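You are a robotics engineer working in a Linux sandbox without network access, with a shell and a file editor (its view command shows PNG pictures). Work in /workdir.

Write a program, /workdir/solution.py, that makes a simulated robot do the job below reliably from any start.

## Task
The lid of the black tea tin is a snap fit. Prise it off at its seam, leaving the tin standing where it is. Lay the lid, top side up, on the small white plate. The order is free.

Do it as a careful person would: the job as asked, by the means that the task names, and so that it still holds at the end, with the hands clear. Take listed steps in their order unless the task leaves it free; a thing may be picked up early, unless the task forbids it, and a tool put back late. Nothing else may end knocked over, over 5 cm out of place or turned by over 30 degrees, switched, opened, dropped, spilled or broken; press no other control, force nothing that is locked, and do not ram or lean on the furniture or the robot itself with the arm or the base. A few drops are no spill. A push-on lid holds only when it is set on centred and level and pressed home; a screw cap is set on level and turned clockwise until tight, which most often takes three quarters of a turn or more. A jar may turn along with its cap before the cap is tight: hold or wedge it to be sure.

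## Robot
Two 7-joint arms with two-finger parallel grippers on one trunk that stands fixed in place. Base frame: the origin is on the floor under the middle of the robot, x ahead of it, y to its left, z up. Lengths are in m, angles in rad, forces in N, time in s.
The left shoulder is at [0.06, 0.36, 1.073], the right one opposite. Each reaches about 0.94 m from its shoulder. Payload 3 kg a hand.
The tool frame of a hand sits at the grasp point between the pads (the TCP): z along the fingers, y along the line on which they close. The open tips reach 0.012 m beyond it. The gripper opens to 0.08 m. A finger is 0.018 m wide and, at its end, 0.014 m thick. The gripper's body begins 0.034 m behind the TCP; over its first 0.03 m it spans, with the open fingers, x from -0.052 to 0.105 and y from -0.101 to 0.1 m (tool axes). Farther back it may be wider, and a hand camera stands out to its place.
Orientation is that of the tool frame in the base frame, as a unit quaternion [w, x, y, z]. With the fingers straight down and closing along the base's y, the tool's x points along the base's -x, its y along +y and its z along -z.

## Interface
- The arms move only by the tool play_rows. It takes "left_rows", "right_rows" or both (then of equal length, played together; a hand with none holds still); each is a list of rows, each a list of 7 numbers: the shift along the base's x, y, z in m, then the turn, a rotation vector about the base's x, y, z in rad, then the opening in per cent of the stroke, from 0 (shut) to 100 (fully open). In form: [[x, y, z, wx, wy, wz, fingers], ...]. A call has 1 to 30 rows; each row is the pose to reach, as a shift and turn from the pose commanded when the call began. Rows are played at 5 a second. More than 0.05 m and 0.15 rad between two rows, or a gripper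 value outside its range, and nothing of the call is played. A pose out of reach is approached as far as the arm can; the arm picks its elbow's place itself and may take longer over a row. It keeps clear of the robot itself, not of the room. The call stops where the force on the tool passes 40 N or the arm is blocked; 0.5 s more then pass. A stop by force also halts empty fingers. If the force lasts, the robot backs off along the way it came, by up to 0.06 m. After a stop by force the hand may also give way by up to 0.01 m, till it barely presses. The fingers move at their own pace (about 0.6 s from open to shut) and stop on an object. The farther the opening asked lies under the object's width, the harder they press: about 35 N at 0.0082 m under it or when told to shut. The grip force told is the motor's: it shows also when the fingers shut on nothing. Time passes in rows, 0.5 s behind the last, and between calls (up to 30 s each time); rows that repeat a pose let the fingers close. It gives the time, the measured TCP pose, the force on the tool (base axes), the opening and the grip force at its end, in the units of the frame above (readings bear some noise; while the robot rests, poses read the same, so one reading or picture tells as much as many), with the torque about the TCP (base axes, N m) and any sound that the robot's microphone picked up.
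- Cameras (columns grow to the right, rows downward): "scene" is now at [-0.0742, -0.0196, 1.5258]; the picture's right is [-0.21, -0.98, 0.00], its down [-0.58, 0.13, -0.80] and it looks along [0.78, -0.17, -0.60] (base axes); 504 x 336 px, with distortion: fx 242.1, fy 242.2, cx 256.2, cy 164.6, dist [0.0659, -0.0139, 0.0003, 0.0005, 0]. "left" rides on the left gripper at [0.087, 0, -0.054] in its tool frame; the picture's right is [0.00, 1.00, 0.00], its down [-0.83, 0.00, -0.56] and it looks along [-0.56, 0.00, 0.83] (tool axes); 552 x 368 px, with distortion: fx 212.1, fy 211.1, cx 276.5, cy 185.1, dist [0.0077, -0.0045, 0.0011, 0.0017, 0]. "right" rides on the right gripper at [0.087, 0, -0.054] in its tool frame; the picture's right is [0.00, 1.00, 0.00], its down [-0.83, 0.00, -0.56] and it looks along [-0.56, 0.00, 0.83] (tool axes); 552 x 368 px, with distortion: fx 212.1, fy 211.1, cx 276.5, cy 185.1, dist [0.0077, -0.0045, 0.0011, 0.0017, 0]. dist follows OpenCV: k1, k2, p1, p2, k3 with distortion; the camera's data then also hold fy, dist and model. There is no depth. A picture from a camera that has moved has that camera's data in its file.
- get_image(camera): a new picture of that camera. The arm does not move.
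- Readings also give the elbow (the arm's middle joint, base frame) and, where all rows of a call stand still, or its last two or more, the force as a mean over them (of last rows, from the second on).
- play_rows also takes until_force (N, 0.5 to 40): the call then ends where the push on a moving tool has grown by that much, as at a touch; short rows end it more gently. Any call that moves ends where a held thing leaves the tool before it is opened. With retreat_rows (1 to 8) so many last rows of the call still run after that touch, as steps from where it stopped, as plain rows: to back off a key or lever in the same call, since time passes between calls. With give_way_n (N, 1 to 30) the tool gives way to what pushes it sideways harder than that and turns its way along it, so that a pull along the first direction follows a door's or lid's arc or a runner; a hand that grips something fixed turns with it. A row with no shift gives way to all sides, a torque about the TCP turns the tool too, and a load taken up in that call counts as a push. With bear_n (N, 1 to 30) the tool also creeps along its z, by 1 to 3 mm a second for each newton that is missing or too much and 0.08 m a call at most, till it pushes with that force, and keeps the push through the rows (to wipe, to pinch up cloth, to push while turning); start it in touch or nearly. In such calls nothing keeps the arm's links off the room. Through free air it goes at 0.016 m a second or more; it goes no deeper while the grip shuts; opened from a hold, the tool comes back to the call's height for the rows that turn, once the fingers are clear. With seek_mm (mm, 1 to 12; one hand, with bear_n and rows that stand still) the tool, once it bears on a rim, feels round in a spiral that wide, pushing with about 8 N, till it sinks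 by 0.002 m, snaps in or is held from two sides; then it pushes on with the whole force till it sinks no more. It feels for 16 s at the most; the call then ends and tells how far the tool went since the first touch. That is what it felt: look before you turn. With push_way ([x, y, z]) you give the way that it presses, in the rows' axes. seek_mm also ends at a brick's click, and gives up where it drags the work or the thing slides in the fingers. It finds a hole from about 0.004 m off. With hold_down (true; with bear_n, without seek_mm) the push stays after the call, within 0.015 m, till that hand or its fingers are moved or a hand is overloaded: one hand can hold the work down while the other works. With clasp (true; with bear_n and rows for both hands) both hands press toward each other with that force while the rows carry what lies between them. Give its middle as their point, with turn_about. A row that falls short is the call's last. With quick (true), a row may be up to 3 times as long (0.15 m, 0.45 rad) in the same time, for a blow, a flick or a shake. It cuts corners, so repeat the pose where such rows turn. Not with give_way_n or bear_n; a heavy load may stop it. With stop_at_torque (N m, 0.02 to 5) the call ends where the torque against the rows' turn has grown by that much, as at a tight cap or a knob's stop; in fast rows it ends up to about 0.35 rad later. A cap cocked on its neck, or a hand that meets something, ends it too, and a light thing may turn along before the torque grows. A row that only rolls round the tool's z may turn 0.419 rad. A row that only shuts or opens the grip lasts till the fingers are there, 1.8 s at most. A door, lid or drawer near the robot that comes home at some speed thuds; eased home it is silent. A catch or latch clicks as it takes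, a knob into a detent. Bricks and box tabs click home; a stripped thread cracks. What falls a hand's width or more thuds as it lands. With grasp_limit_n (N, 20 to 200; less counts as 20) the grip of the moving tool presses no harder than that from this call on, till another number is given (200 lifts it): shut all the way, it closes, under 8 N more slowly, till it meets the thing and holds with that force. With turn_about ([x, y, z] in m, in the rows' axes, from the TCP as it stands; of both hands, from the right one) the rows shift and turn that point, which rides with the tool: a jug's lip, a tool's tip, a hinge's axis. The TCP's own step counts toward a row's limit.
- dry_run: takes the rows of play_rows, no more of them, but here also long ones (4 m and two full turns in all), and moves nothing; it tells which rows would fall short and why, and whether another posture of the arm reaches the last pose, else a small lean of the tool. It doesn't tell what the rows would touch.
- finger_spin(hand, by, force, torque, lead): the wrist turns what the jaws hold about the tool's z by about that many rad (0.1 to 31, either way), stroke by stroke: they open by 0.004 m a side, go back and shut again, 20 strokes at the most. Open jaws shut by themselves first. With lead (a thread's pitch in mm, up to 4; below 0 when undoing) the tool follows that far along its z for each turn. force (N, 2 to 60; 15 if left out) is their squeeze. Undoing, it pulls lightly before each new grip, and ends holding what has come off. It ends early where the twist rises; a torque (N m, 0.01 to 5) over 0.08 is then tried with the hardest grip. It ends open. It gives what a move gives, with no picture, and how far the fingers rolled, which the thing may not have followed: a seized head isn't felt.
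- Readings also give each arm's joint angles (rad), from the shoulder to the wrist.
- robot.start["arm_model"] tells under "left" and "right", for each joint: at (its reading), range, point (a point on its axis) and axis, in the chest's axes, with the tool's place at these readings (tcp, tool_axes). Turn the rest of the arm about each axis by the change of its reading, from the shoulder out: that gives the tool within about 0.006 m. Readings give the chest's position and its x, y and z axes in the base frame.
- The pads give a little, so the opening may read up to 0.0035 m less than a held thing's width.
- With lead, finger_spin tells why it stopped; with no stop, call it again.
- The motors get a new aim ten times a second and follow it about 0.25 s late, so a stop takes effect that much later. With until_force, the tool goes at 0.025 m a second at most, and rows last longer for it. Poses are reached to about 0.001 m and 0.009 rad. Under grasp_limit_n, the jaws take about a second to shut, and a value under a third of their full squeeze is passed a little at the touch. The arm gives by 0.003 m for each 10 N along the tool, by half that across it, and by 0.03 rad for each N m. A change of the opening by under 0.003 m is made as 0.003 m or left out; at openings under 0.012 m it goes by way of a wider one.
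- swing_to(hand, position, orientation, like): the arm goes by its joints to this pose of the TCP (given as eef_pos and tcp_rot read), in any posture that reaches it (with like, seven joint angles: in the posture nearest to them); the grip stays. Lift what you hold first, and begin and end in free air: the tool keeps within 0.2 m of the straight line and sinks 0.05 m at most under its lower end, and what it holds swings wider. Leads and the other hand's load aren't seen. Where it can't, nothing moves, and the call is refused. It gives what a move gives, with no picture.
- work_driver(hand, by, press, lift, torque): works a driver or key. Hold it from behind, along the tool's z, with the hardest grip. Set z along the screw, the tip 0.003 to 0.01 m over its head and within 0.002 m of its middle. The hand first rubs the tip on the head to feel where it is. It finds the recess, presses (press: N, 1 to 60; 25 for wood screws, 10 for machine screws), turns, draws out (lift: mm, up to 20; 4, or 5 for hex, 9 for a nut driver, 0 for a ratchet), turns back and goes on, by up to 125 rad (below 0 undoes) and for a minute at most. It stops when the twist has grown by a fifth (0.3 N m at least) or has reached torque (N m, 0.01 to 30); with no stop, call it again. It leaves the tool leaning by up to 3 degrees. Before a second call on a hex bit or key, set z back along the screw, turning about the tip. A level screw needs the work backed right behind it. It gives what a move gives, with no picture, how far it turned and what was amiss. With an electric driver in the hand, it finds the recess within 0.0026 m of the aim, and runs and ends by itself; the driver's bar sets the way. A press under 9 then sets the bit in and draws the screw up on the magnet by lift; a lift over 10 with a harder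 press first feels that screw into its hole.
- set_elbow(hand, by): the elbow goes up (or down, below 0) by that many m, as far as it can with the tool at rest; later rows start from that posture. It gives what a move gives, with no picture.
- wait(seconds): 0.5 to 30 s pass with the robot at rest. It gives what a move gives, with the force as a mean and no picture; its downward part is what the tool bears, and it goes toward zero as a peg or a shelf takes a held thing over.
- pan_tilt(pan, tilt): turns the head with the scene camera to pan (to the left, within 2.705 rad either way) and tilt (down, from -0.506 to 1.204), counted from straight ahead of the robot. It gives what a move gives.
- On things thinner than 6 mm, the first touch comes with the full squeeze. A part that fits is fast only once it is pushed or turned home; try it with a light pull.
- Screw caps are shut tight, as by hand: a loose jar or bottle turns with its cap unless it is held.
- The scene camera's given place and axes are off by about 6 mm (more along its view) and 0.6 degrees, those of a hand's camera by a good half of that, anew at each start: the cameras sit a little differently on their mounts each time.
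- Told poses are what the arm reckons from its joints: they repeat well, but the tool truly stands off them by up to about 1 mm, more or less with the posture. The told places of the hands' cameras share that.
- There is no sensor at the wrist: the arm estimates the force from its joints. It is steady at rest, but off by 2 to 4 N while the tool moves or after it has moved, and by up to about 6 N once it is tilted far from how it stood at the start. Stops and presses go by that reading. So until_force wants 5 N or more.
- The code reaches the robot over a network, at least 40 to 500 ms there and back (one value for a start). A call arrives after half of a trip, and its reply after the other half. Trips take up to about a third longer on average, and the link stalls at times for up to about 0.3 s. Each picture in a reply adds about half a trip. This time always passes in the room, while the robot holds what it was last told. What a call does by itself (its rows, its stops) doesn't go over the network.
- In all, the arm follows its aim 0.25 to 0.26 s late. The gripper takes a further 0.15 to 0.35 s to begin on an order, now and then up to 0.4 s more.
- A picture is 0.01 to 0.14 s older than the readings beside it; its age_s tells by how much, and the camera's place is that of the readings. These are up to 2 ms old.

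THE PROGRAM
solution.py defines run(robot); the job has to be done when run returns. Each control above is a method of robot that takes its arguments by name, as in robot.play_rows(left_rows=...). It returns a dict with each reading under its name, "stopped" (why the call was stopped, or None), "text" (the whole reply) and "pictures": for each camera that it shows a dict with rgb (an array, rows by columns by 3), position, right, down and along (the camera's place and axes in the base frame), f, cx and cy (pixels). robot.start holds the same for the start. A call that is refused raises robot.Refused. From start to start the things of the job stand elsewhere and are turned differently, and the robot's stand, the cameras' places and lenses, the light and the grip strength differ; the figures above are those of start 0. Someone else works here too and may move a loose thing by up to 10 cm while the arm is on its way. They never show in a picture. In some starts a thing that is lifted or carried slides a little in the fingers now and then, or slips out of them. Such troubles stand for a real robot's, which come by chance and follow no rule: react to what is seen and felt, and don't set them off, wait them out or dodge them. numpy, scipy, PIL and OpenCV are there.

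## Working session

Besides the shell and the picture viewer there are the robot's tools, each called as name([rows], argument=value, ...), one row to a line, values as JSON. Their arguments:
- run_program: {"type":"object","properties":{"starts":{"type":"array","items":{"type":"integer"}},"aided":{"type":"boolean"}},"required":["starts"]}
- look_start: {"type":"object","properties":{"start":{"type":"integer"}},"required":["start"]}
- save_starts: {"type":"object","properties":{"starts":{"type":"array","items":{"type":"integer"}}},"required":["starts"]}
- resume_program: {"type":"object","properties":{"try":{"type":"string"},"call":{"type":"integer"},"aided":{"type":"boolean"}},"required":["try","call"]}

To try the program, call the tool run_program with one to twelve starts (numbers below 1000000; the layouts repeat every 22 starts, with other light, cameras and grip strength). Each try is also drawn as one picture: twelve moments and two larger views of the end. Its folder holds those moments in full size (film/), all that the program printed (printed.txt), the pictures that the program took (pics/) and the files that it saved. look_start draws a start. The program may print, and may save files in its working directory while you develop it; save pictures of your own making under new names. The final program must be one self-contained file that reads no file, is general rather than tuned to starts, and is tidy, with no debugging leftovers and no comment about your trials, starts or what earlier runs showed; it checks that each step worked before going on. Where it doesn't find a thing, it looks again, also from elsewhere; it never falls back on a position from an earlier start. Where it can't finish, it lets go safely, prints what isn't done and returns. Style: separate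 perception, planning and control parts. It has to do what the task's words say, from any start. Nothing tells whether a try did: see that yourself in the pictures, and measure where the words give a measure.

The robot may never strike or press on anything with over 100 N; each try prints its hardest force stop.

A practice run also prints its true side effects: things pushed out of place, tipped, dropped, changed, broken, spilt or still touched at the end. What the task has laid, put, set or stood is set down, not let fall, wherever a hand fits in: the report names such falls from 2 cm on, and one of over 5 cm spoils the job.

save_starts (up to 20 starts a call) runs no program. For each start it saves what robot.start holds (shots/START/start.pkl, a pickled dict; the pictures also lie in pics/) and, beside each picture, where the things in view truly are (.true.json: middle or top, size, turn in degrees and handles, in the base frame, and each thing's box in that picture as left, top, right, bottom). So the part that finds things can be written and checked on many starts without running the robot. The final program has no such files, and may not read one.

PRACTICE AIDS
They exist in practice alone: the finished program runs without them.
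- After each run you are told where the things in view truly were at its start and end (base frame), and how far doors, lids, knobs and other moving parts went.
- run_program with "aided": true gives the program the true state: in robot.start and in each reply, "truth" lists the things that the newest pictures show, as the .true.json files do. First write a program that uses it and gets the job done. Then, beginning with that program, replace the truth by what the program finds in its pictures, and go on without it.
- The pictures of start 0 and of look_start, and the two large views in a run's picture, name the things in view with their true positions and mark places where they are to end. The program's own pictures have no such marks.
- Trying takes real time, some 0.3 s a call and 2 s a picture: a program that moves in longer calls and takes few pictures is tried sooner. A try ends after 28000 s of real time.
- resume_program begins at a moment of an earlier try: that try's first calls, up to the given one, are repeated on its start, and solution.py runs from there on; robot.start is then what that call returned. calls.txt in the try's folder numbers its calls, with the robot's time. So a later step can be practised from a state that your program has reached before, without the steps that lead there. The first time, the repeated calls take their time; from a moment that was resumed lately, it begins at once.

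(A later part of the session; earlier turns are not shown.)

View /workdir/dev/mid.png

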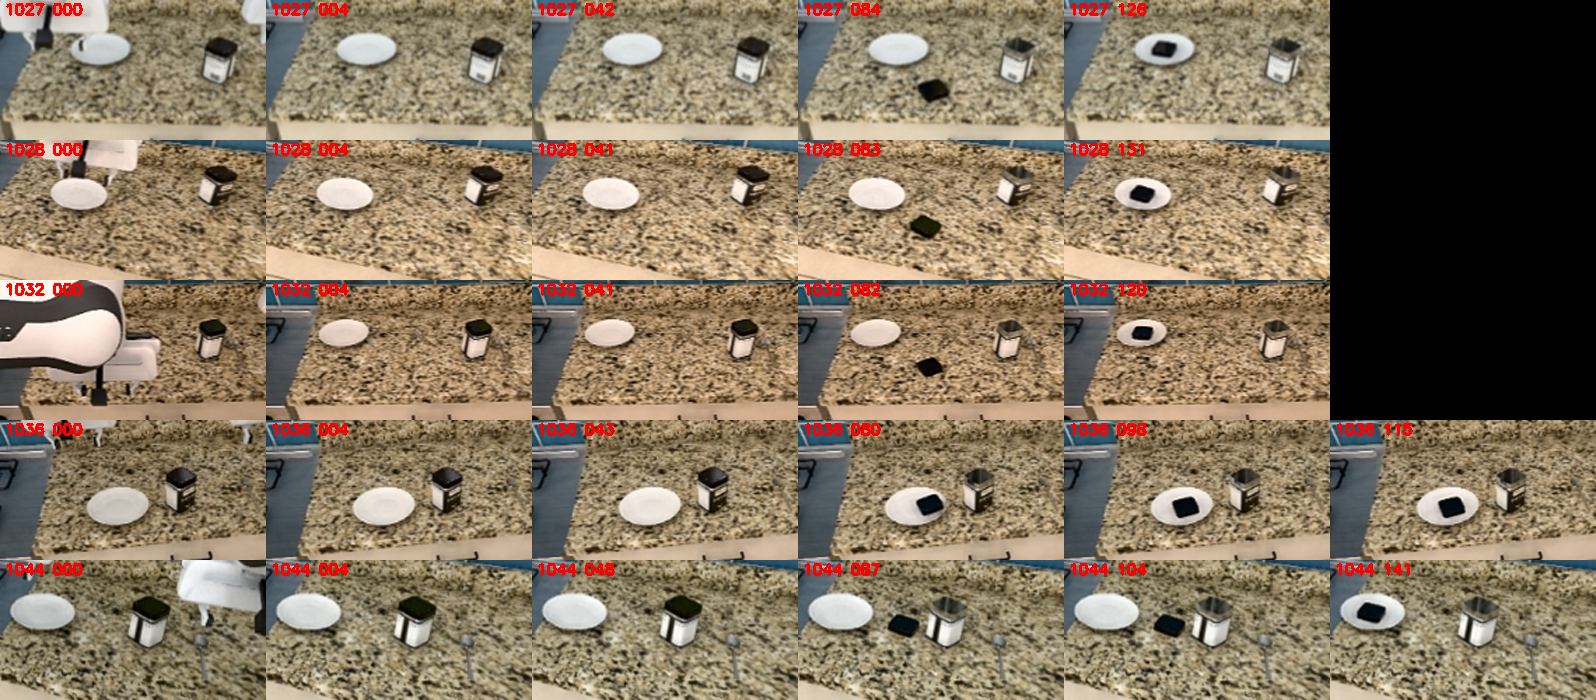

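```bash
cd /workdir && cp solution.py dev/final_solution.py && cat > solution.py <<'E'
def run(robot):
    for t in robot.get_image(camera="scene")["truth"]:
        if t["name"] in ("lid", "tea tin", "side plate"):
            print(t["name"], "tilt", t["tilt"], t["foot_top_z"])
E
```

```text
(no output)
```

resume_program(try="103_start1033", call=67, aided=true)

```text
start 1033: the program ran to its end; ended at 125 s after 1 calls; force stops 0; side effects: none; picture: runs/105_start1033/film.png
truly, at the start (base frame, m): tea tin middle [0.752, -0.17, 0.946], turned 172.0 degrees; lid middle [0.752, -0.17, 0.997], turned 172.0 degrees; side plate middle [0.954, -0.128, 0.9], turned -139.0 degrees
truly, at the end (base frame, m): tea tin middle [0.752, -0.17, 0.946], turned 171.0 degrees; lid middle [0.924, -0.135, 0.908], turned -166.0 degrees; side plate middle [0.954, -0.128, 0.9], turned -139.0 degrees
truly, parts that move: pot cabinet drawer slides from 0 (shut) to 390 (open) mm: 0 at the start, 0 to 0 on the way, 0 at the end
tea tin tilt 0 [0.89, 1.003]
lid tilt 4 [0.896, 0.92]
side plate tilt 0 [0.89, 0.91]
```

resume_program(try="103_start1029", call=317, aided=true)

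```text
start 1029: the program ran to its end; ended at 960 s after 1 calls; force stops 0; side effects: none; picture: runs/106_start1029/film.png
truly, at the start (base frame, m): tea tin middle [0.624, -0.212, 0.946], turned 108.0 degrees; lid middle [0.624, -0.212, 0.997], turned 108.0 degrees; side plate middle [0.832, -0.054, 0.9], turned -32.0 degrees; table spoon middle [0.802, -0.51, 0.895], turned -90.0 degrees
truly, at the end (base frame, m): 
truly, parts that move: pot cabinet drawer slides from 0 (shut) to 390 (open) mm: 0 at the start, 0 to 0 on the way, 0 at the end
```

resume_program(try="103_start1031", call=273, aided=true)

```text
start 1031: the program ran to its end; ended at 588 s after 1 calls; force stops 0; side effects: none; picture: runs/107_start1031/film.png
truly, at the start (base frame, m): tea tin middle [0.66, -0.231, 0.946], turned 140.0 degrees; lid middle [0.66, -0.231, 0.997], turned 140.0 degrees; side plate middle [0.808, 0.137, 0.9], turned -113.0 degrees; table spoon middle [0.698, -0.352, 0.895], turned -90.0 degrees
truly, at the end (base frame, m): tea tin middle [0.66, -0.232, 0.946], turned 140.0 degrees; lid middle [0.81, 0.138, 0.905], turned -17.0 degrees; side plate middle [0.808, 0.137, 0.9], turned -113.0 degrees
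truly, parts that move: pot cabinet drawer slides from 0 (shut) to 390 (open) mm: 0 at the start, 0 to 0 on the way, 0 at the end; gas range oven dial turns from 0 (shut) to 260 (open) degrees: 0 at the start, 0 to 0 on the way, 0 at the end
tea tin tilt 0 [0.89, 1.003]
lid tilt 0 [0.896, 0.914]
side plate tilt 0 [0.89, 0.91]
```

```bash
cd /workdir && cp dev/final_solution.py solution.py && md5sum solution.py runs/104_start1045/solution.py && python3 -m py_compile solution.py && grep -ciE "truth|pickle|debug|start ?[0-9]" solution.py
```

```text
e41bb308ed47594e9431da37efc0fa16  solution.py
e41bb308ed47594e9431da37efc0fa16  runs/104_start1045/solution.py
0
```

View /workdir/runs/106_start1029/film.png

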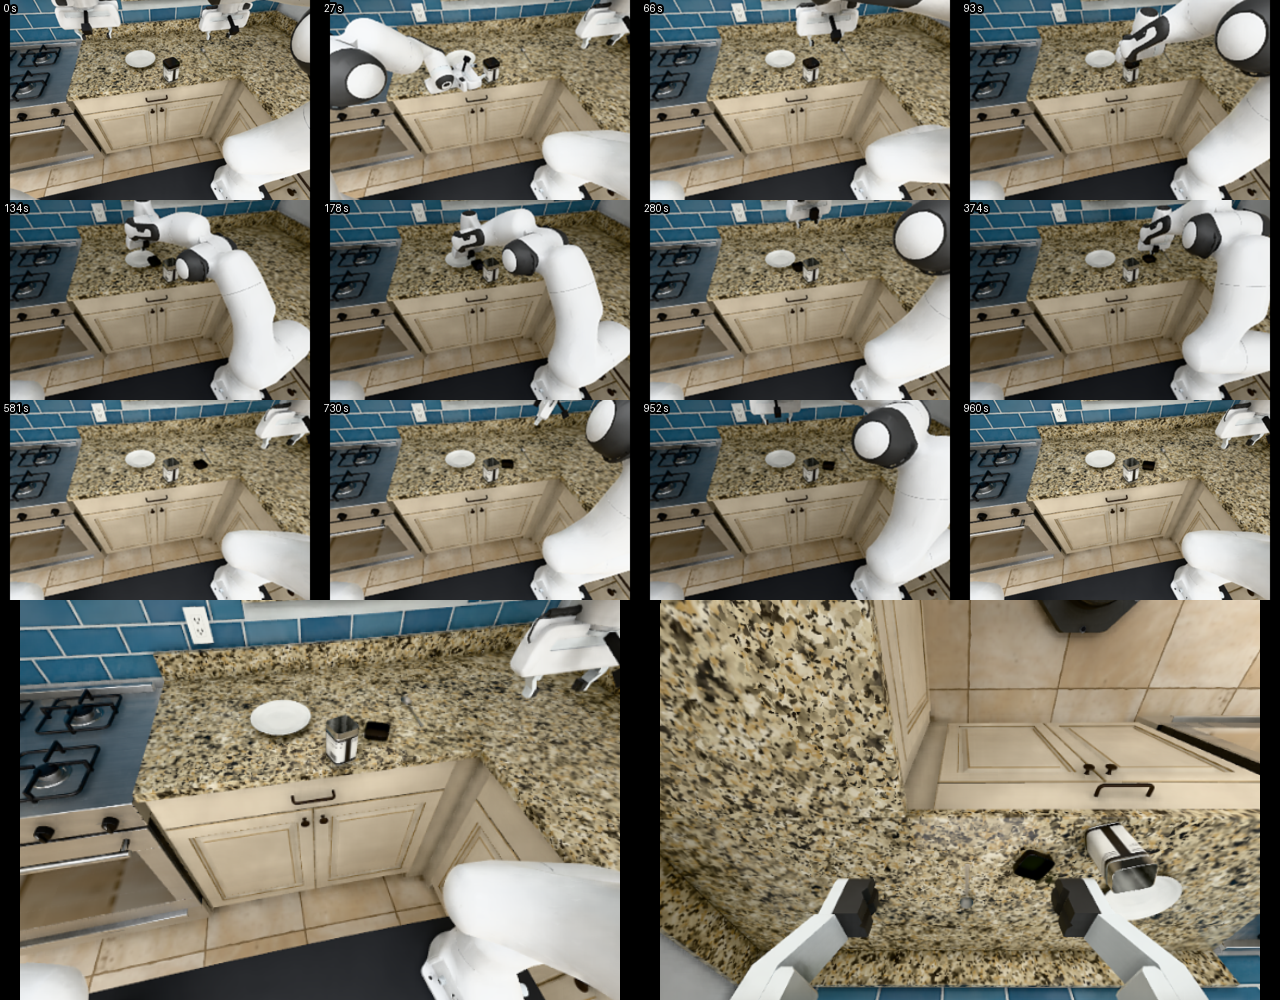

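```bash
cd /workdir && tail -3 runs/106_start1029/calls.txt runs/103_start1029/calls.txt; ls runs/106_start1029/pics | tail -4; cat runs/106_start1029/printed.txt
```

```text
368_scene.json
368_scene.pngtail: option used in invalid context -- 3
```

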